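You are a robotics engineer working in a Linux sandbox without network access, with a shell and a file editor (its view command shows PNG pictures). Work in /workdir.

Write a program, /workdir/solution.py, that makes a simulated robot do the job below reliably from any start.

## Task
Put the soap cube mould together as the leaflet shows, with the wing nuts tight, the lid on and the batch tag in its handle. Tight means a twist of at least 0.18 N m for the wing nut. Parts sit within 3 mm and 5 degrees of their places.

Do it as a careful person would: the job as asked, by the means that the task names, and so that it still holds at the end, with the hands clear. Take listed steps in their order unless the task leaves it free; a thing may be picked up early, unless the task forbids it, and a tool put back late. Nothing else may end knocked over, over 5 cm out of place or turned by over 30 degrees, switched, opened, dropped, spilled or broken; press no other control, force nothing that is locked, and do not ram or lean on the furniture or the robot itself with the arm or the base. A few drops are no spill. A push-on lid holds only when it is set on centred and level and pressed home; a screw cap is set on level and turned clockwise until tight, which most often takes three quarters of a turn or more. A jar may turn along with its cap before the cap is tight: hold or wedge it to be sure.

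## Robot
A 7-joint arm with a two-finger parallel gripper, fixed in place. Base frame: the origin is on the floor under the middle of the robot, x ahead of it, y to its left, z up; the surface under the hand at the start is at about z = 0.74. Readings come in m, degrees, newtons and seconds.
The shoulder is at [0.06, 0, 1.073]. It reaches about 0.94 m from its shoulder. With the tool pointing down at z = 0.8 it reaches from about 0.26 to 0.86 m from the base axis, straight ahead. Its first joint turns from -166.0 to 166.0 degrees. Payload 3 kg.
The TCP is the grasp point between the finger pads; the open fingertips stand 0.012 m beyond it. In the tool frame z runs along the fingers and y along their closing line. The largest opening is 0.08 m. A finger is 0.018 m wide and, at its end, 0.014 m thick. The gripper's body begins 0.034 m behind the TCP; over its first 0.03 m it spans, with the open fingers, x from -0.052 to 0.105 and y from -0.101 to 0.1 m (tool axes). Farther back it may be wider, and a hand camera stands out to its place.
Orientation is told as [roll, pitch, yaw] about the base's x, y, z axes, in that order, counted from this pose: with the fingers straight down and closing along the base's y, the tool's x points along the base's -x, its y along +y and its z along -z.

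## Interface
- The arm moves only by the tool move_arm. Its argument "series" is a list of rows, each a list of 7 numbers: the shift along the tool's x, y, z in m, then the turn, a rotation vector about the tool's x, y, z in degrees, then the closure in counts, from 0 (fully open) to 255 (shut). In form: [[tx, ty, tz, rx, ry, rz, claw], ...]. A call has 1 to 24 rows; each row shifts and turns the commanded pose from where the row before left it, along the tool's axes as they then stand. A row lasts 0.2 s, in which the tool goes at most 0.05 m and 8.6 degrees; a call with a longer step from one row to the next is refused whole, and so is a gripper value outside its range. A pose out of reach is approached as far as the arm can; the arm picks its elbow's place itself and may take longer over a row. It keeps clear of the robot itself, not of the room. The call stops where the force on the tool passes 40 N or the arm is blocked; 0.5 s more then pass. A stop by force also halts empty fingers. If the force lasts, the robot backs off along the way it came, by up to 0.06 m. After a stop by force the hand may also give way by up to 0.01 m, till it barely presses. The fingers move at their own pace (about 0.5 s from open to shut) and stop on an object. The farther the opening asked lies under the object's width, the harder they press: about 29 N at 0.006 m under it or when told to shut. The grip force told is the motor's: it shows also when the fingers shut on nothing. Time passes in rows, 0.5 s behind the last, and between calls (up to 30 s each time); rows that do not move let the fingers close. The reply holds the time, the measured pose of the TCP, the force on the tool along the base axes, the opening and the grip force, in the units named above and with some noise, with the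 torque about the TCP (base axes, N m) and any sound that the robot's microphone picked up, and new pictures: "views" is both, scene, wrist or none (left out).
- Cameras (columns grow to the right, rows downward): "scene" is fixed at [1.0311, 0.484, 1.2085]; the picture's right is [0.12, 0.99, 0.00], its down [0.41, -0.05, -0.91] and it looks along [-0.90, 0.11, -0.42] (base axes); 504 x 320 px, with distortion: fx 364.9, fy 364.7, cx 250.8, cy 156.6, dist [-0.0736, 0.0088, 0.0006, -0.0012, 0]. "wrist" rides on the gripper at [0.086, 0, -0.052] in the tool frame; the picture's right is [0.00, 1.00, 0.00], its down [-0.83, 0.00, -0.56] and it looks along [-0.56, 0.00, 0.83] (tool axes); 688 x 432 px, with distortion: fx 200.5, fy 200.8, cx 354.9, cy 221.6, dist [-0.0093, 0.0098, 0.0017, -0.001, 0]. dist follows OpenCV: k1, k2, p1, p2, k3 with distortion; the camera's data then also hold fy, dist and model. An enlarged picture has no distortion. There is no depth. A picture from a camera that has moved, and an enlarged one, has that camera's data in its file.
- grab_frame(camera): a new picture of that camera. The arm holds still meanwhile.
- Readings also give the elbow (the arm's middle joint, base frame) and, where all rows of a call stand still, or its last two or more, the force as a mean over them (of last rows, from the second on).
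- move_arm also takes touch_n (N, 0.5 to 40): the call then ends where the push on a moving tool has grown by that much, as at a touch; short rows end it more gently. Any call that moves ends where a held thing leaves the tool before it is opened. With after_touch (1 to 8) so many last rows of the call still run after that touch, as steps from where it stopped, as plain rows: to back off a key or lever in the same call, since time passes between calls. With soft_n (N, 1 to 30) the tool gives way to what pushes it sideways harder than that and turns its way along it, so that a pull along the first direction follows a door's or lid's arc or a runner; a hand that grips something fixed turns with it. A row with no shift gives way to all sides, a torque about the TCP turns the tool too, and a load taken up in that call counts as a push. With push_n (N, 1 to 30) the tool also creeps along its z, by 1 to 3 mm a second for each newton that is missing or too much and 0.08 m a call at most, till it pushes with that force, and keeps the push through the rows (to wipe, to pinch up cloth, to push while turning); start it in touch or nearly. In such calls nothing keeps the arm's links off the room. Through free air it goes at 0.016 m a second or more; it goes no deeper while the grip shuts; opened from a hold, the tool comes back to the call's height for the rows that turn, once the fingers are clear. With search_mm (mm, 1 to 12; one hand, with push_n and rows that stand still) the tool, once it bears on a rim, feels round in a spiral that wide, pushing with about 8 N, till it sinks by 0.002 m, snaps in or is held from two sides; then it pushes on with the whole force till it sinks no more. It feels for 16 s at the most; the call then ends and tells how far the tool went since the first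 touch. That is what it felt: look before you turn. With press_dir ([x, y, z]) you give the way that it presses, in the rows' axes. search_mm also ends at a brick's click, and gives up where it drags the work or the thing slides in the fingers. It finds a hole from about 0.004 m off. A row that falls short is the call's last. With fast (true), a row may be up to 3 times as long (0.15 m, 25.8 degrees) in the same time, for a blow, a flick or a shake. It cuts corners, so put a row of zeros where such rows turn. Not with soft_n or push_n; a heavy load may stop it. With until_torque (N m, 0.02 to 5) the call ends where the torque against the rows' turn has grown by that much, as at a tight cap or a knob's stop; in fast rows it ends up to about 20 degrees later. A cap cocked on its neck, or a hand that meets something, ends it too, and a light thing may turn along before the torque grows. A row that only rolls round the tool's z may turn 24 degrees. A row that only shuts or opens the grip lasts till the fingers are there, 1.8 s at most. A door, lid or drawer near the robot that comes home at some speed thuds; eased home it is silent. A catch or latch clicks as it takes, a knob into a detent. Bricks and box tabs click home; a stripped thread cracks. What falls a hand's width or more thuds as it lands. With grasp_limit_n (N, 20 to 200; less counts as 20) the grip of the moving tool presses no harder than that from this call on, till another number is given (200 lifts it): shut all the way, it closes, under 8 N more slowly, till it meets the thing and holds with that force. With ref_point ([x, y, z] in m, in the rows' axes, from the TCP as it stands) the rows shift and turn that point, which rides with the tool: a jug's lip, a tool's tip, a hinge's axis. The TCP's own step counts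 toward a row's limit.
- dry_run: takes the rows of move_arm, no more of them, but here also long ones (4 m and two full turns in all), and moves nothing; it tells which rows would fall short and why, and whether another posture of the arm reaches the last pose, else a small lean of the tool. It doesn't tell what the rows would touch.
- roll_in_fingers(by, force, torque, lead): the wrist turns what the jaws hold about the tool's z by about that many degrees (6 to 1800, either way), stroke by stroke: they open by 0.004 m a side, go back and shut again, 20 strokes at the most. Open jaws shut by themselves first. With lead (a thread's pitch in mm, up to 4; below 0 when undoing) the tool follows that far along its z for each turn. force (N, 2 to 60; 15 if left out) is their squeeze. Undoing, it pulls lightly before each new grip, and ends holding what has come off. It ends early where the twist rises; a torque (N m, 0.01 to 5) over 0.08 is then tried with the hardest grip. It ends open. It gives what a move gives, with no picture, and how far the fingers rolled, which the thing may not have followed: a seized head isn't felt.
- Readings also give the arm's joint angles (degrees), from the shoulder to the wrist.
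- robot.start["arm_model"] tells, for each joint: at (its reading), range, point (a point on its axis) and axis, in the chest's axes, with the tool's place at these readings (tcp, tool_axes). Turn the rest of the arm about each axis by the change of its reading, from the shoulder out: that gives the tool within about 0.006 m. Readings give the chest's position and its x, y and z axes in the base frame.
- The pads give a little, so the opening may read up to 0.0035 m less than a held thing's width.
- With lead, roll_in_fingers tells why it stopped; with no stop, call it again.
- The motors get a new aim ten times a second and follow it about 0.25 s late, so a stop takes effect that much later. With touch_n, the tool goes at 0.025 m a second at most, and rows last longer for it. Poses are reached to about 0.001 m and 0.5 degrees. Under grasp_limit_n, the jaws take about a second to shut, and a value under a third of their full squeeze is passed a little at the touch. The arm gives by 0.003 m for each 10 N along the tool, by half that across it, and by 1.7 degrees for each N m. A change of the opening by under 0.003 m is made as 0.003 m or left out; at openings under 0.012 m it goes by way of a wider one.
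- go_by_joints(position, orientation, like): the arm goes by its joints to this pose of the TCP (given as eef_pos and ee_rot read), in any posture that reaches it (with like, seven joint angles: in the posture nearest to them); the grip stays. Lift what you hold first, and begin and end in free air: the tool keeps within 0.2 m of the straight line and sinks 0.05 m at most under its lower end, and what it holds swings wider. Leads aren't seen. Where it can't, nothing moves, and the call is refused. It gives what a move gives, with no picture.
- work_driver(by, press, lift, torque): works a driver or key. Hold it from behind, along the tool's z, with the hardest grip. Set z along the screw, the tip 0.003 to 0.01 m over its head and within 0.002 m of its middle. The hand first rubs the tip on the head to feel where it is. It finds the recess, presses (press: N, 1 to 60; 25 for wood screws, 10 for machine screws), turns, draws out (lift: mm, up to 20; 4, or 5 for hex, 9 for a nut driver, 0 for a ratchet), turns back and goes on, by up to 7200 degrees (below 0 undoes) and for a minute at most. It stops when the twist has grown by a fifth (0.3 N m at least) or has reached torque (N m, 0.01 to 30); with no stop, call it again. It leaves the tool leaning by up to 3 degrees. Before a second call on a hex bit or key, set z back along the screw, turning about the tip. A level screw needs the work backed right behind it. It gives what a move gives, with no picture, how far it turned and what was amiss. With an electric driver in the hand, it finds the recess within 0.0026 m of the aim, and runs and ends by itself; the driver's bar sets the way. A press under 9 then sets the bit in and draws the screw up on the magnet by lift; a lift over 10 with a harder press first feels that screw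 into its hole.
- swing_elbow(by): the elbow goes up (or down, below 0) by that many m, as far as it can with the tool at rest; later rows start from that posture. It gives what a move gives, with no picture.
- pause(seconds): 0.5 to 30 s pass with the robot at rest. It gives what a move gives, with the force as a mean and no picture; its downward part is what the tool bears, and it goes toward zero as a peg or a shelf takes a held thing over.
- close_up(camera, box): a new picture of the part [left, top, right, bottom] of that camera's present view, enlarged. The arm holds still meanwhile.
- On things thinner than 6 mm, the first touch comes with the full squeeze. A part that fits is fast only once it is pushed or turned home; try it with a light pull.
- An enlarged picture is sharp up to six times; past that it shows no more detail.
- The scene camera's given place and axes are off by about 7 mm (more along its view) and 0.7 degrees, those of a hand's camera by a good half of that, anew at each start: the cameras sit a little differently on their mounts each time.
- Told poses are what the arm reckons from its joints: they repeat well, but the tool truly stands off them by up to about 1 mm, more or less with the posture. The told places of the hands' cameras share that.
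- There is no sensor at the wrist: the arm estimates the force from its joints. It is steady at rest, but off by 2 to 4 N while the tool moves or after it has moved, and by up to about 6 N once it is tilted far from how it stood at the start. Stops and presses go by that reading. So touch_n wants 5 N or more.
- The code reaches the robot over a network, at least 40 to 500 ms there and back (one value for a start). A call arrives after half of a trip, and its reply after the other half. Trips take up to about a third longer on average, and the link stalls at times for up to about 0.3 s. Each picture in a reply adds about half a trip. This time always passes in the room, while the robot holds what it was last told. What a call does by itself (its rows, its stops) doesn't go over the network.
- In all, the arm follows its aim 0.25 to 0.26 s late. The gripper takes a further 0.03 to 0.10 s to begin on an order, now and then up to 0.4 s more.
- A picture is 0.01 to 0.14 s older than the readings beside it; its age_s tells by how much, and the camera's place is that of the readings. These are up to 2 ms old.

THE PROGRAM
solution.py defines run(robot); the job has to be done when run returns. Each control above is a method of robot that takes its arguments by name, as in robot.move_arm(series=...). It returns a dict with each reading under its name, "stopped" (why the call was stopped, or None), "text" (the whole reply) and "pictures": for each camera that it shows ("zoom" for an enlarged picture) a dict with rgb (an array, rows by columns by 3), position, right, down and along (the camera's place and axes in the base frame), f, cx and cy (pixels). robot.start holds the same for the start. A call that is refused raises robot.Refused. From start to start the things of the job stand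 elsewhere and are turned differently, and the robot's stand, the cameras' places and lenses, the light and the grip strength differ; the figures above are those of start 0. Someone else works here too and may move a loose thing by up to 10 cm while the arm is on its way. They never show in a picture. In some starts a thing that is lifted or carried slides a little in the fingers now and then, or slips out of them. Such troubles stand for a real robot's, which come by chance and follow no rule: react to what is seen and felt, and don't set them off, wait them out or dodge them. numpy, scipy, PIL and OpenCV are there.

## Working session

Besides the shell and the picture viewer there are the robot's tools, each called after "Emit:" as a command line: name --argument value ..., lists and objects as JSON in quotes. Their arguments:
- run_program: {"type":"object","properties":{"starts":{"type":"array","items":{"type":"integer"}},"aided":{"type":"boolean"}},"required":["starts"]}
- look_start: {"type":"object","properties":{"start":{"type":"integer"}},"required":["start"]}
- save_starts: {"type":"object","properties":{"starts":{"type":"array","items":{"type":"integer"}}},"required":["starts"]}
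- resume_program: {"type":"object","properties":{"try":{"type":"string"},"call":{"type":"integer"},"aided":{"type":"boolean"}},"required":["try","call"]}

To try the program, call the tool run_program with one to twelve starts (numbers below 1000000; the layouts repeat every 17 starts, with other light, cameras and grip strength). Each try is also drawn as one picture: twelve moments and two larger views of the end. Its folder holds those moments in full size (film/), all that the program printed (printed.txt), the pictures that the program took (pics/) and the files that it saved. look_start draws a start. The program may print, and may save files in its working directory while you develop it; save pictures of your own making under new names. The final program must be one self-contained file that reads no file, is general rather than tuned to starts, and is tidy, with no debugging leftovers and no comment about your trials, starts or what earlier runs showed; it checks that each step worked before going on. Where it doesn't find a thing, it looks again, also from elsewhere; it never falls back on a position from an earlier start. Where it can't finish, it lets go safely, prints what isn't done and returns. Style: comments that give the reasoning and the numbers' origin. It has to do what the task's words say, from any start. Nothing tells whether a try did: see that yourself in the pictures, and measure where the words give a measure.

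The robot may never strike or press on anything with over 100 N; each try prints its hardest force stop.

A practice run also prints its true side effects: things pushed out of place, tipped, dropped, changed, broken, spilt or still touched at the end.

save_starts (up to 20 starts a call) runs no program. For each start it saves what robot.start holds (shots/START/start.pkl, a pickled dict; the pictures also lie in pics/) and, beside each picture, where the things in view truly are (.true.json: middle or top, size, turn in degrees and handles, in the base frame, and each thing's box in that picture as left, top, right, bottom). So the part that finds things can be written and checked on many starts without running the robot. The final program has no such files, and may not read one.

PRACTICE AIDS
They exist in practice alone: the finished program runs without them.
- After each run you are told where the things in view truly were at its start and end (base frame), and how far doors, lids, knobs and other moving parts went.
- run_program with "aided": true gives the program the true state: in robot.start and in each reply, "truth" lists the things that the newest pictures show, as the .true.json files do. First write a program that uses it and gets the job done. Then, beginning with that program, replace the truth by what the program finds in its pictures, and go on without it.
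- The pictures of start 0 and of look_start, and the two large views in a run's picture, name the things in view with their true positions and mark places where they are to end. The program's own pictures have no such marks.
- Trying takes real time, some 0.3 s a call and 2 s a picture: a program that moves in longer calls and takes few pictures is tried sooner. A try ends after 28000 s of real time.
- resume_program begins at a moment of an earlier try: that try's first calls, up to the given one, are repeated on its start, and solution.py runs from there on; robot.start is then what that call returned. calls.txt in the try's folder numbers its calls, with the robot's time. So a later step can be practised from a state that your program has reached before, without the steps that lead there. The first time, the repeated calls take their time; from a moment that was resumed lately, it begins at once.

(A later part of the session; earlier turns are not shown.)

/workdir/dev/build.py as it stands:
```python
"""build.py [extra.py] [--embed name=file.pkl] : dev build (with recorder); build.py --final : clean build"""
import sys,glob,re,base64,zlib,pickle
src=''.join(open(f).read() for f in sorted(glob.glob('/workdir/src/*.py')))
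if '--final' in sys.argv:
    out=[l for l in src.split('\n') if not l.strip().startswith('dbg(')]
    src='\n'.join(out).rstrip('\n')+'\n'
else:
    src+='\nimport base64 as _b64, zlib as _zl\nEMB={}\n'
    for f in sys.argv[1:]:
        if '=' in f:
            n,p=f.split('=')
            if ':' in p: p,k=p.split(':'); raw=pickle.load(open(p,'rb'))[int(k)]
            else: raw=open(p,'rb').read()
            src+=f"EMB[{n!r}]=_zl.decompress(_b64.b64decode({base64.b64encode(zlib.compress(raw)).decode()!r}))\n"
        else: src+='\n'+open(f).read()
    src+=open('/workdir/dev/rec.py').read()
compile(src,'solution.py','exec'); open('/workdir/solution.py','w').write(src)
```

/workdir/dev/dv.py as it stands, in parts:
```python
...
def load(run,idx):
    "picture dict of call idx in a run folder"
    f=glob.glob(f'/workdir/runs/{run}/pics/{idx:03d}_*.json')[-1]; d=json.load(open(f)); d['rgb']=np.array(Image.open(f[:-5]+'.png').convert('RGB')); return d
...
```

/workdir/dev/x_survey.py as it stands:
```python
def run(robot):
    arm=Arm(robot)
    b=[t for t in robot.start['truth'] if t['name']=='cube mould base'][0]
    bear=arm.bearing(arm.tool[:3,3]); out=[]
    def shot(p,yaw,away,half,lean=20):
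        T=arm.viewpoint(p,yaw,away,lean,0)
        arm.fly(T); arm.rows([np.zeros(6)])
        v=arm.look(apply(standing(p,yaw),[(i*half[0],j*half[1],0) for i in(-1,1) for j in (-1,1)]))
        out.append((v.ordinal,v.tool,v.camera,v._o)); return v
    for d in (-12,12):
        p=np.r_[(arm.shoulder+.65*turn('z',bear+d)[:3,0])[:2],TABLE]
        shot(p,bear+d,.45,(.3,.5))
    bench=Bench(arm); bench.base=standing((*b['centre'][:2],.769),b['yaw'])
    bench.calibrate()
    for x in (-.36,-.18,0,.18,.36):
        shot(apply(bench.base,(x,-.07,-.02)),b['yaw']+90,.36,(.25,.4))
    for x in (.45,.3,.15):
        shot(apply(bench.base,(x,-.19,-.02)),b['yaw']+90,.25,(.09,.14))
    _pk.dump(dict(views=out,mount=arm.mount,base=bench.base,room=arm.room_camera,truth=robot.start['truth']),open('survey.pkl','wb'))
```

Emit:
run_program --starts '[1,2,3,4,5,6,7,8]' --aided true

```text
start 1: the program ran to its end; ended at 51 s after 49 calls; force stops 0; side effects: none; picture: runs/013_start1/film.png
truly, at the start (base frame, m): cube mould base middle [0.16, 0.622, 0.793], turned 0.0 degrees; long mould wall middle [-0.158, 0.519, 0.774], turned -3.0 degrees; short mould wall middle [0.515, 0.557, 0.774], turned -90.0 degrees; long divider middle [0.455, 0.702, 0.771], turned 0.0 degrees; clamp bar middle [0.16, 0.487, 0.762], turned 90.0 degrees; long mould wall middle [-0.097, 0.415, 0.774], turned -8.0 degrees; short mould wall middle [0.56, 0.558, 0.774], turned 90.0 degrees; long divider middle [0.455, 0.66, 0.771], turned 0.0 degrees; clamp bar middle [0.16, 0.425, 0.762], turned 90.0 degrees; short divider middle [0.345, 0.557, 0.771], turned 90.0 degrees; short divider middle [0.386, 0.557, 0.771], turned 90.0 degrees; short divider middle [0.427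, 0.557, 0.771], turned 90.0 degrees; short divider middle [0.468, 0.557, 0.771], turned 90.0 degrees; mould lid middle [-0.13, 0.685, 0.767], turned -8.0 degrees; batch tag middle [0.53, 0.443, 0.774], turned 0.0 degrees; wing nut middle [0.347, 0.442, 0.758], turned -175.0 degrees
truly, at the end (base frame, m): cube mould base middle [0.16, 0.622, 0.793], turned 0.0 degrees; long mould wall middle [-0.158, 0.519, 0.774], turned -3.0 degrees; short mould wall middle [0.515, 0.557, 0.774], turned -90.0 degrees; long divider middle [0.455, 0.702, 0.771], turned 0.0 degrees; clamp bar middle [0.16, 0.487, 0.762], turned 90.0 degrees; long mould wall middle [-0.097, 0.415, 0.774], turned -8.0 degrees; short mould wall middle [0.56, 0.558, 0.774], turned 90.0 degrees; long divider middle [0.455, 0.66, 0.771], turned 0.0 degrees; clamp bar middle [0.16, 0.425, 0.762], turned 90.0 degrees; short divider middle [0.345, 0.557, 0.771], turned 90.0 degrees; short divider middle [0.386, 0.557, 0.771], turned 90.0 degrees; short divider middle [0.427, 0.557, 0.771], turned 90.0 degrees; short divider middle [0.468, 0.557, 0.771], turned 90.0 degrees; mould lid middle [-0.13, 0.685, 0.767], turned -8.0 degrees; batch tag middle [0.53, 0.443, 0.774], turned 0.0 degrees; wing nut middle [0.347, 0.442, 0.758], turned -175.0 degrees
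[24|11]   mount [-3.42  1.57 -2.73 -0.41  0.11 -0.35] base [159.74 621.87 769.09] tilt 0.06 rms 0.44 1.03
[25|13] room camera [ 6.17 -2.89  7.99  0.15  0.15  0.04] 0.9
real s 64 cpu 2

start 2: the program ran to its end; ended at 46 s after 49 calls; force stops 0; side effects: none; picture: runs/013_start2/film.png
truly, at the start (base frame, m): cube mould base middle [0.185, 0.721, 0.793], turned -1.0 degrees; long mould wall middle [-0.098, 0.623, 0.774], turned -1.0 degrees; short mould wall middle [0.538, 0.647, 0.774], turned -91.0 degrees; long divider middle [0.482, 0.793, 0.771], turned -1.0 degrees; clamp bar middle [0.182, 0.586, 0.762], turned 89.0 degrees; long mould wall middle [-0.143, 0.581, 0.774], turned 1.0 degrees; short mould wall middle [0.583, 0.646, 0.774], turned 89.0 degrees; long divider middle [0.481, 0.751, 0.771], turned -1.0 degrees; clamp bar middle [0.18, 0.524, 0.762], turned 89.0 degrees; short divider middle [0.368, 0.651, 0.771], turned 89.0 degrees; short divider middle [0.409, 0.65, 0.771], turned 89.0 degrees; short divider middle [0.45, 0.649, 0.771], turned 89.0 degrees; short divider middle [0.491, 0.648, 0.771], turned 89.0 degrees; mould lid middle [-0.099, 0.748, 0.767], turned -1.0 degrees; batch tag middle [0.55, 0.531, 0.774], turned -1.0 degrees; wing nut middle [0.471, 0.488, 0.758], turned -170.0 degrees
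truly, at the end (base frame, m): cube mould base middle [0.185, 0.721, 0.793], turned -1.0 degrees; long mould wall middle [-0.098, 0.623, 0.774], turned -1.0 degrees; short mould wall middle [0.538, 0.647, 0.774], turned -91.0 degrees; long divider middle [0.482, 0.793, 0.771], turned -1.0 degrees; clamp bar middle [0.182, 0.586, 0.762], turned 89.0 degrees; long mould wall middle [-0.143, 0.581, 0.774], turned 1.0 degrees; short mould wall middle [0.583, 0.646, 0.774], turned 89.0 degrees; long divider middle [0.481, 0.751, 0.771], turned -1.0 degrees; clamp bar middle [0.18, 0.524, 0.762], turned 89.0 degrees; short divider middle [0.368, 0.651, 0.771], turned 89.0 degrees; short divider middle [0.409, 0.65, 0.771], turned 89.0 degrees; short divider middle [0.45, 0.649, 0.771], turned 89.0 degrees; short divider middle [0.491, 0.648, 0.771], turned 89.0 degrees; mould lid middle [-0.099, 0.748, 0.767], turned -1.0 degrees; batch tag middle [0.55, 0.531, 0.774], turned -1.0 degrees; wing nut middle [0.471, 0.488, 0.758], turned -170.0 degrees
[24|11]   mount [ 7.63  4.3  -6.46  0.07 -0.17 -0.13] base [184.71 721.17 768.94] tilt 0.11 rms 0.55 1.91
[25|13] room camera [ 4.15  4.28 -0.84  0.02 -0.19 -0.11] 0.83
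real s 63 cpu 2

start 3: the program ran to its end; ended at 6 s after 4 calls; force stops 0; side effects: none; picture: runs/013_start3/film.png
truly, at the start (base frame, m): cube mould base middle [0.116, 0.678, 0.793], turned -1.0 degrees; long mould wall middle [-0.166, 0.579, 0.774], turned -1.0 degrees; short mould wall middle [0.469, 0.605, 0.774], turned -91.0 degrees; long divider middle [0.413, 0.752, 0.771], turned -1.0 degrees; clamp bar middle [0.113, 0.543, 0.762], turned 89.0 degrees; long mould wall middle [-0.21, 0.469, 0.774], turned 171.0 degrees; short mould wall middle [0.515, 0.604, 0.774], turned 89.0 degrees; long divider middle [0.412, 0.71, 0.771], turned -1.0 degrees; clamp bar middle [0.112, 0.481, 0.762], turned 89.0 degrees; short divider middle [0.299, 0.609, 0.771], turned 89.0 degrees; short divider middle [0.34, 0.608, 0.771], turned 89.0 degrees; short divider middle [0.381, 0.607, 0.771], turned 89.0 degrees; short divider middle [0.422, 0.606, 0.771], turned 89.0 degrees; mould lid middle [-0.188, 0.718, 0.767], turned -179.0 degrees; batch tag middle [0.482, 0.49, 0.774], turned -1.0 degrees; wing nut middle [0.247, 0.5, 0.758], turned 89.0 degrees
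truly, at the end (base frame, m): cube mould base middle [0.116, 0.678, 0.793], turned -1.0 degrees; long mould wall middle [-0.166, 0.579, 0.774], turned -1.0 degrees; short mould wall middle [0.469, 0.605, 0.774], turned -91.0 degrees; long divider middle [0.413, 0.752, 0.771], turned -1.0 degrees; clamp bar middle [0.113, 0.543, 0.762], turned 89.0 degrees; long mould wall middle [-0.21, 0.469, 0.774], turned 171.0 degrees; short mould wall middle [0.515, 0.604, 0.774], turned 89.0 degrees; long divider middle [0.412, 0.71, 0.771], turned -1.0 degrees; clamp bar middle [0.112, 0.481, 0.762], turned 89.0 degrees; short divider middle [0.299, 0.609, 0.771], turned 89.0 degrees; short divider middle [0.34, 0.608, 0.771], turned 89.0 degrees; short divider middle [0.381, 0.607, 0.771], turned 89.0 degrees; short divider middle [0.422, 0.606, 0.771], turned 89.0 degrees; mould lid middle [-0.188, 0.718, 0.767], turned -179.0 degrees; batch tag middle [0.482, 0.49, 0.774], turned -1.0 degrees; wing nut middle [0.247, 0.5, 0.758], turned 89.0 degrees
solution.py", line 1073, in shot
    arm.fly(T); arm.rows([np.zeros(6)])
    ~~~~~~~^^^
  File "solution.py", line 700, in fly
    stopped = self._read(self.call('go_by_joints', position=target[:3, 3].tolist(),
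                         ~~~~~~~~~^^^^^^^^^^^^^^^^^^^^^^^^^^^^^^^^^^^^^^^^^^^^^^^^^
                                   orientation=orientation.tolist(), like=[float(angle) for angle in like]))
                                   ^^^^^^^^^^^^^^^^^^^^^^^^^^^^^^^^^^^^^^^^^^^^^^^^^^^^^^^^^^^^^^^^^^^^^^^^
  File "solution.py", line 656, in call
    raise Trouble(f'{control} was refused: {refusal}') from None
<run_path>.Trouble: go_by_joints was refused: it found no way there; nothing moved

real s 7 cpu 1

start 4: the program ran to its end; ended at 5 s after 4 calls; force stops 0; side effects: none; picture: runs/013_start4/film.png
truly, at the start (base frame, m): cube mould base middle [0.118, 0.616, 0.793], turned -1.0 degrees; long mould wall middle [-0.164, 0.516, 0.774], turned -1.0 degrees; short mould wall middle [0.472, 0.544, 0.774], turned -91.0 degrees; long divider middle [0.415, 0.69, 0.771], turned -1.0 degrees; clamp bar middle [0.116, 0.481, 0.762], turned 89.0 degrees; long mould wall middle [-0.26, 0.462, 0.774], turned 176.0 degrees; short mould wall middle [0.517, 0.543, 0.774], turned 89.0 degrees; long divider middle [0.414, 0.648, 0.771], turned -1.0 degrees; clamp bar middle [0.114, 0.419, 0.762], turned 89.0 degrees; short divider middle [0.302, 0.547, 0.771], turned 89.0 degrees; short divider middle [0.343, 0.546, 0.771], turned 89.0 degrees; short divider middle [0.384, 0.546, 0.771], turned 89.0 degrees; short divider middle [0.425, 0.545, 0.771], turned 89.0 degrees; mould lid middle [-0.259, 0.663, 0.767], turned 10.0 degrees; batch tag middle [0.485, 0.428, 0.774], turned -1.0 degrees; wing nut middle [0.235, 0.385, 0.758], turned -34.0 degrees
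truly, at the end (base frame, m): cube mould base middle [0.118, 0.616, 0.793], turned -1.0 degrees; long mould wall middle [-0.164, 0.516, 0.774], turned -1.0 degrees; short mould wall middle [0.472, 0.544, 0.774], turned -91.0 degrees; long divider middle [0.415, 0.69, 0.771], turned -1.0 degrees; clamp bar middle [0.116, 0.481, 0.762], turned 89.0 degrees; long mould wall middle [-0.26, 0.462, 0.774], turned 176.0 degrees; short mould wall middle [0.517, 0.543, 0.774], turned 89.0 degrees; long divider middle [0.414, 0.648, 0.771], turned -1.0 degrees; clamp bar middle [0.114, 0.419, 0.762], turned 89.0 degrees; short divider middle [0.302, 0.547, 0.771], turned 89.0 degrees; short divider middle [0.343, 0.546, 0.771], turned 89.0 degrees; short divider middle [0.384, 0.546, 0.771], turned 89.0 degrees; short divider middle [0.425, 0.545, 0.771], turned 89.0 degrees; mould lid middle [-0.259, 0.663, 0.767], turned 10.0 degrees; batch tag middle [0.485, 0.428, 0.774], turned -1.0 degrees; wing nut middle [0.235, 0.385, 0.758], turned -34.0 degrees
solution.py", line 1073, in shot
    arm.fly(T); arm.rows([np.zeros(6)])
    ~~~~~~~^^^
  File "solution.py", line 700, in fly
    stopped = self._read(self.call('go_by_joints', position=target[:3, 3].tolist(),
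                         ~~~~~~~~~^^^^^^^^^^^^^^^^^^^^^^^^^^^^^^^^^^^^^^^^^^^^^^^^^
                                   orientation=orientation.tolist(), like=[float(angle) for angle in like]))
                                   ^^^^^^^^^^^^^^^^^^^^^^^^^^^^^^^^^^^^^^^^^^^^^^^^^^^^^^^^^^^^^^^^^^^^^^^^
  File "solution.py", line 656, in call
    raise Trouble(f'{control} was refused: {refusal}') from None
<run_path>.Trouble: go_by_joints was refused: it found no way there; nothing moved

real s 6 cpu 1

start 5: the program ran to its end; ended at 52 s after 49 calls; force stops 0; side effects: none; picture: runs/013_start5/film.png
truly, at the start (base frame, m): cube mould base middle [0.143, 0.619, 0.793], turned 1.0 degrees; long mould wall middle [-0.189, 0.524, 0.774], turned 0.0 degrees; short mould wall middle [0.498, 0.56, 0.774], turned -89.0 degrees; long divider middle [0.436, 0.704, 0.771], turned 1.0 degrees; clamp bar middle [0.145, 0.484, 0.762], turned 91.0 degrees; long mould wall middle [-0.135, 0.454, 0.774], turned -179.0 degrees; short mould wall middle [0.544, 0.561, 0.774], turned 91.0 degrees; long divider middle [0.437, 0.662, 0.771], turned 1.0 degrees; clamp bar middle [0.146, 0.422, 0.762], turned 91.0 degrees; short divider middle [0.329, 0.557, 0.771], turned 91.0 degrees; short divider middle [0.37, 0.558, 0.771], turned 91.0 degrees; short divider middle [0.411, 0.559, 0.771], turned 91.0 degrees; short divider middle [0.452, 0.559, 0.771], turned 91.0 degrees; mould lid middle [-0.143, 0.634, 0.767], turned 1.0 degrees; batch tag middle [0.516, 0.445, 0.774], turned 1.0 degrees; wing nut middle [0.438, 0.376, 0.747], turned 168.0 degrees
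truly, at the end (base frame, m): cube mould base middle [0.143, 0.619, 0.793], turned 1.0 degrees; long mould wall middle [-0.189, 0.524, 0.774], turned 0.0 degrees; short mould wall middle [0.498, 0.56, 0.774], turned -89.0 degrees; long divider middle [0.436, 0.704, 0.771], turned 1.0 degrees; clamp bar middle [0.145, 0.484, 0.762], turned 91.0 degrees; long mould wall middle [-0.135, 0.454, 0.774], turned -179.0 degrees; short mould wall middle [0.544, 0.561, 0.774], turned 91.0 degrees; long divider middle [0.437, 0.662, 0.771], turned 1.0 degrees; clamp bar middle [0.146, 0.422, 0.762], turned 91.0 degrees; short divider middle [0.329, 0.557, 0.771], turned 91.0 degrees; short divider middle [0.37, 0.558, 0.771], turned 91.0 degrees; short divider middle [0.411, 0.559, 0.771], turned 91.0 degrees; short divider middle [0.452, 0.559, 0.771], turned 91.0 degrees; mould lid middle [-0.143, 0.634, 0.767], turned 1.0 degrees; batch tag middle [0.516, 0.445, 0.774], turned 1.0 degrees; wing nut middle [0.438, 0.376, 0.747], turned 168.0 degrees
[24|11]   mount [ 5.16  3.45  4.53 -0.14  0.39 -0.18] base [143.15 618.6  768.81] tilt 0.08 rms 0.48 1.48
[25|13] room camera [ 3.18  4.64  8.64  0.15  0.23 -0.56] 0.87
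real s 56 cpu 2

start 6: the program ran to its end; ended at 56 s after 49 calls; force stops 0; side effects: none; picture: runs/013_start6/film.png
truly, at the start (base frame, m): cube mould base middle [0.165, 0.72, 0.793], turned 0.0 degrees; long mould wall middle [-0.212, 0.617, 0.774], turned 171.0 degrees; short mould wall middle [0.52, 0.655, 0.774], turned -90.0 degrees; long divider middle [0.46, 0.8, 0.771], turned 0.0 degrees; clamp bar middle [0.165, 0.585, 0.762], turned 90.0 degrees; long mould wall middle [-0.082, 0.55, 0.774], turned -5.0 degrees; short mould wall middle [0.565, 0.655, 0.774], turned 90.0 degrees; long divider middle [0.46, 0.758, 0.771], turned 0.0 degrees; clamp bar middle [0.165, 0.523, 0.762], turned 90.0 degrees; short divider middle [0.35, 0.655, 0.771], turned 90.0 degrees; short divider middle [0.391, 0.655, 0.771], turned 90.0 degrees; short divider middle [0.432, 0.655, 0.771], turned 90.0 degrees; short divider middle [0.473, 0.655, 0.771], turned 90.0 degrees; mould lid middle [-0.118, 0.748, 0.767], turned 176.0 degrees; batch tag middle [0.535, 0.54, 0.774], turned 0.0 degrees; wing nut middle [0.289, 0.57, 0.758], turned 23.0 degrees
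truly, at the end (base frame, m): cube mould base middle [0.165, 0.72, 0.793], turned 0.0 degrees; long mould wall middle [-0.212, 0.617, 0.774], turned 171.0 degrees; short mould wall middle [0.52, 0.655, 0.774], turned -90.0 degrees; long divider middle [0.46, 0.8, 0.771], turned 0.0 degrees; clamp bar middle [0.165, 0.585, 0.762], turned 90.0 degrees; long mould wall middle [-0.082, 0.55, 0.774], turned -5.0 degrees; short mould wall middle [0.565, 0.655, 0.774], turned 90.0 degrees; long divider middle [0.46, 0.758, 0.771], turned 0.0 degrees; clamp bar middle [0.165, 0.523, 0.762], turned 90.0 degrees; short divider middle [0.35, 0.655, 0.771], turned 90.0 degrees; short divider middle [0.391, 0.655, 0.771], turned 90.0 degrees; short divider middle [0.432, 0.655, 0.771], turned 90.0 degrees; short divider middle [0.473, 0.655, 0.771], turned 90.0 degrees; mould lid middle [-0.118, 0.748, 0.767], turned 176.0 degrees; batch tag middle [0.535, 0.54, 0.774], turned 0.0 degrees; wing nut middle [0.289, 0.57, 0.758], turned 23.0 degrees
[24|11]   mount [ 0.23  1.11 -3.95 -0.07  0.06  0.15] base [164.77 719.58 768.66] tilt 0.07 rms 0.32 0.99
[25|13] room camera [  8.48 -25.64 -18.69  -0.1   -1.19   0.69] 0.89
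real s 73 cpu 3

start 7: the program ran to its end; ended at 65 s after 49 calls; force stops 0; side effects: none; picture: runs/013_start7/film.png
truly, at the start (base frame, m): cube mould base middle [0.145, 0.729, 0.793], turned -2.0 degrees; long mould wall middle [-0.139, 0.635, 0.774], turned -2.0 degrees; short mould wall middle [0.497, 0.65, 0.774], turned -92.0 degrees; long divider middle [0.443, 0.797, 0.771], turned -2.0 degrees; clamp bar middle [0.14, 0.594, 0.762], turned 88.0 degrees; long mould wall middle [-0.141, 0.58, 0.774], turned 178.0 degrees; short mould wall middle [0.542, 0.648, 0.774], turned 88.0 degrees; long divider middle [0.441, 0.755, 0.771], turned -2.0 degrees; clamp bar middle [0.137, 0.532, 0.762], turned 88.0 degrees; short divider middle [0.327, 0.656, 0.771], turned 88.0 degrees; short divider middle [0.368, 0.655, 0.771], turned 88.0 degrees; short divider middle [0.409, 0.653, 0.771], turned 88.0 degrees; short divider middle [0.45, 0.652, 0.771], turned 88.0 degrees; mould lid middle [-0.18, 0.781, 0.767], turned -94.0 degrees; batch tag middle [0.507, 0.534, 0.774], turned -2.0 degrees; wing nut middle [0.288, 0.494, 0.758], turned 55.0 degrees
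truly, at the end (base frame, m): cube mould base middle [0.145, 0.729, 0.793], turned -2.0 degrees; long mould wall middle [-0.139, 0.635, 0.774], turned -2.0 degrees; short mould wall middle [0.497, 0.65, 0.774], turned -92.0 degrees; long divider middle [0.443, 0.797, 0.771], turned -2.0 degrees; clamp bar middle [0.14, 0.594, 0.762], turned 88.0 degrees; long mould wall middle [-0.141, 0.58, 0.774], turned 178.0 degrees; short mould wall middle [0.542, 0.648, 0.774], turned 88.0 degrees; long divider middle [0.441, 0.755, 0.771], turned -2.0 degrees; clamp bar middle [0.137, 0.532, 0.762], turned 88.0 degrees; short divider middle [0.327, 0.656, 0.771], turned 88.0 degrees; short divider middle [0.368, 0.655, 0.771], turned 88.0 degrees; short divider middle [0.409, 0.653, 0.771], turned 88.0 degrees; short divider middle [0.45, 0.652, 0.771], turned 88.0 degrees; mould lid middle [-0.18, 0.781, 0.767], turned -94.0 degrees; batch tag middle [0.507, 0.534, 0.774], turned -2.0 degrees; wing nut middle [0.288, 0.494, 0.758], turned 55.0 degrees
[24|11]   mount [-0.73 -2.37 -8.46 -0.23 -0.13 -0.07] base [144.74 728.56 768.53] tilt 0.1 rms 0.45 2.12
[25|13] room camera [14.35 -7.99 -5.11 -0.8  -0.16 -0.69] 0.87
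real s 69 cpu 2

start 8: the program ran to its end; ended at 5 s after 4 calls; force stops 0; side effects: none; picture: runs/013_start8/film.png
truly, at the start (base frame, m): cube mould base middle [0.1, 0.706, 0.793], turned 0.0 degrees; long mould wall middle [-0.18, 0.6, 0.774], turned 0.0 degrees; short mould wall middle [0.455, 0.642, 0.774], turned -90.0 degrees; long divider middle [0.394, 0.787, 0.771], turned 0.0 degrees; clamp bar middle [0.1, 0.571, 0.762], turned 90.0 degrees; long mould wall middle [-0.137, 0.505, 0.774], turned -179.0 degrees; short mould wall middle [0.5, 0.642, 0.774], turned 90.0 degrees; long divider middle [0.395, 0.745, 0.771], turned 0.0 degrees; clamp bar middle [0.1, 0.509, 0.762], turned 90.0 degrees; short divider middle [0.285, 0.642, 0.771], turned 90.0 degrees; short divider middle [0.326, 0.642, 0.771], turned 90.0 degrees; short divider middle [0.367, 0.642, 0.771], turned 90.0 degrees; short divider middle [0.408, 0.642, 0.771], turned 90.0 degrees; mould lid middle [-0.182, 0.752, 0.767], turned 90.0 degrees; batch tag middle [0.47, 0.527, 0.774], turned 0.0 degrees; wing nut middle [0.237, 0.586, 0.758], turned 98.0 degrees
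truly, at the end (base frame, m): cube mould base middle [0.1, 0.706, 0.793], turned 0.0 degrees; long mould wall middle [-0.18, 0.6, 0.774], turned 0.0 degrees; short mould wall middle [0.455, 0.642, 0.774], turned -90.0 degrees; long divider middle [0.394, 0.787, 0.771], turned 0.0 degrees; clamp bar middle [0.1, 0.571, 0.762], turned 90.0 degrees; long mould wall middle [-0.137, 0.505, 0.774], turned -179.0 degrees; short mould wall middle [0.5, 0.642, 0.774], turned 90.0 degrees; long divider middle [0.395, 0.745, 0.771], turned 0.0 degrees; clamp bar middle [0.1, 0.509, 0.762], turned 90.0 degrees; short divider middle [0.285, 0.642, 0.771], turned 90.0 degrees; short divider middle [0.326, 0.642, 0.771], turned 90.0 degrees; short divider middle [0.367, 0.642, 0.771], turned 90.0 degrees; short divider middle [0.408, 0.642, 0.771], turned 90.0 degrees; mould lid middle [-0.182, 0.752, 0.767], turned 90.0 degrees; batch tag middle [0.47, 0.527, 0.774], turned 0.0 degrees; wing nut middle [0.237, 0.586, 0.758], turned 98.0 degrees
solution.py", line 1073, in shot
    arm.fly(T); arm.rows([np.zeros(6)])
    ~~~~~~~^^^
  File "solution.py", line 700, in fly
    stopped = self._read(self.call('go_by_joints', position=target[:3, 3].tolist(),
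                         ~~~~~~~~~^^^^^^^^^^^^^^^^^^^^^^^^^^^^^^^^^^^^^^^^^^^^^^^^^
                                   orientation=orientation.tolist(), like=[float(angle) for angle in like]))
                                   ^^^^^^^^^^^^^^^^^^^^^^^^^^^^^^^^^^^^^^^^^^^^^^^^^^^^^^^^^^^^^^^^^^^^^^^^
  File "solution.py", line 656, in call
    raise Trouble(f'{control} was refused: {refusal}') from None
<run_path>.Trouble: go_by_joints was refused: it found no way there; nothing moved

real s 5 cpu 1
```

```bash
cd /workdir; python3 - <<'E'
import pickle,numpy as np
np.set_printoptions(precision=3,suppress=True)
for s in (1,2,3,4,5,6,7,8):
    L=pickle.load(open(f'runs/013_start{s}/rec.pkl','rb'))
    print(s,L[0][2]['eef_pos'],L[0][2]['ee_rot'])
    for i in (1,4):
        n,k,r=L[i]; print('   ',n,np.array(k['position']),np.array(k['orientation']),np.array(k['like']),r.get('joint angles'),r.get('refused'))
print(L[0][2]['arm_model']['range'])
E
```

```text
1 [0.281, 0.4073, 1.0526] [0.0, 0.0, 0.0]
    go_by_joints [0.5   0.517 1.112] [ 0.    20.    49.533] [ 49.661  25.      0.    105.      0.     50.      0.129] [49.2, 47.8, 1.2, 37.6, -0.7, 114.4, 0.2] None
    go_by_joints [0.251 0.652 1.112] [-0.    20.    73.533] [ 73.661  25.      0.    105.      0.     50.      0.129] [71.0, 49.5, 7.2, 34.7, -5.2, 115.9, 1.7] None
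2 [0.1363, 0.4092, 1.0125] [-0.1, 0.0, 0.0]
    go_by_joints [0.319 0.627 1.112] [-0.    20.    67.427] [ 67.563  25.      0.    105.      0.     50.      0.136] [66.3, 48.6, 2.8, 36.3, -1.7, 115.0, 1.0] None
    go_by_joints [0.041 0.679 1.112] [-0.    20.    91.427] [ 91.563  25.      0.    105.      0.     50.      0.136] [91.3, 47.8, 1.1, 37.7, -0.9, 114.2, 0.3] None
3 [-0.0733, 0.396, 1.0634] [0.0, 0.0, 0.0]
    go_by_joints [-0.02   0.673  1.112] [ 0.  20.  96.6] [ 96.744  25.      0.    105.      0.     50.      0.145] [96.1, 48.0, 1.7, 37.4, -1.1, 114.6, 0.6] None
    go_by_joints [-0.287  0.583  1.112] [ -0.   20.  120.6] [120.744  25.      0.    105.      0.     50.      0.145] None it found no way there; nothing moved
4 [-0.1753, 0.451, 1.0663] [0.0, 0.0, 0.0]
    go_by_joints [-0.123  0.654  1.112] [  0.     20.    105.553] [105.665  25.      0.    105.      0.     50.      0.112] [103.7, 51.1, 5.7, 31.9, -3.9, 117.3, 1.4] None
    go_by_joints [-0.374  0.523  1.112] [  0.     20.    129.553] [129.665  25.      0.    105.      0.     50.      0.112] None it found no way there; nothing moved
5 [0.2595, 0.477, 1.065] [0.0, 0.0, -0.1]
    go_by_joints [0.445 0.558 1.112] [ 0.    20.    55.308] [ 55.448  25.      0.    105.      0.     50.      0.141] [54.0, 48.4, 3.5, 36.8, -2.3, 115.0, 1.0] None
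    go_by_joints [0.184 0.667 1.112] [ 0.    20.    79.308] [ 79.448  25.      0.    105.      0.     50.      0.141] [78.8, 48.6, 2.0, 36.2, -1.6, 115.2, 0.6] None
6 [0.4097, 0.2299, 1.0393] [0.0, 0.1, 0.0]
    go_by_joints [0.691 0.248 1.112] [ 0.    20.    21.352] [ 21.449  25.      0.    105.      0.     50.      0.096] [21.0, 47.5, 1.0, 38.2, -0.8, 114.1, 0.4] None
    go_by_joints [0.536 0.483 1.112] [ 0.    20.    45.352] [ 45.449  25.      0.    105.      0.     50.      0.096] [42.8, 48.1, 7.0, 37.4, -5.1, 114.6, 1.6] None
7 [-0.03, 0.5129, 1.0534] [0.0, 0.0, 0.0]
    go_by_joints [0.083 0.679 1.112] [ 0.    20.    87.963] [ 88.092  25.      0.    105.      0.     50.      0.129] [86.7, 49.4, 3.6, 35.0, -2.5, 115.6, 1.0] None
    go_by_joints [-0.195  0.629  1.112] [ -0.     20.    111.963] [112.092  25.      0.    105.      0.     50.      0.129] [111.4, 50.2, 1.3, 33.5, -0.9, 116.4, 0.5] None
8 [-0.0745, 0.4084, 1.061] [0.0, 0.0, 0.0]
    go_by_joints [-0.015  0.674  1.112] [-0.    20.    96.195] [ 96.315  25.      0.    105.      0.     50.      0.12 ] [96.3, 47.1, 0.1, 39.1, 0.1, 113.6, 0.2] None
    go_by_joints [-0.283  0.585  1.112] [  0.     20.    120.195] [120.315  25.      0.    105.      0.     50.      0.12 ] None it found no way there; nothing moved
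[[-164.0, 164.0], [-99.0, 99.0], [-164.0, 164.0], [6.0, 174.0], [-164.0, 164.0], [-33.0, 179.0], [-209.0, 119.0]]
```

View /workdir/runs/013_start3/film.png

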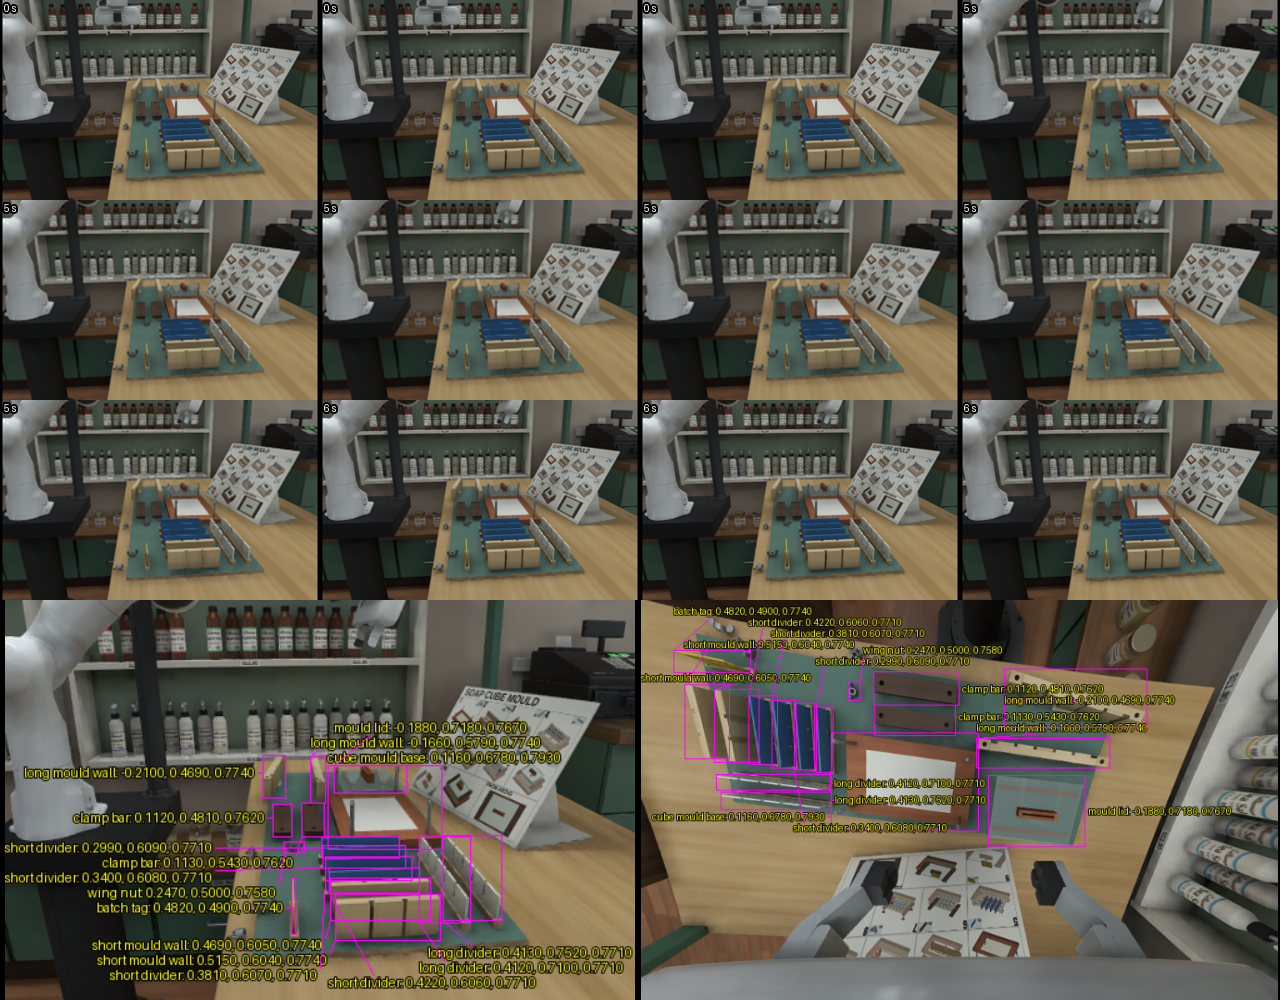

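```bash
cd /workdir
sed -i 's/for d in (-12,12):/for d in (0,):/; s/        arm.fly(T); arm.rows(\[np.zeros(6)\])/        try: arm.fly(T)\n        except Trouble as e: print("X",p); return\n        arm.rows([np.zeros(6)])/' dev/x_survey.py; python3 dev/build.py dev/x_survey.py
```

```text
(no output)
```

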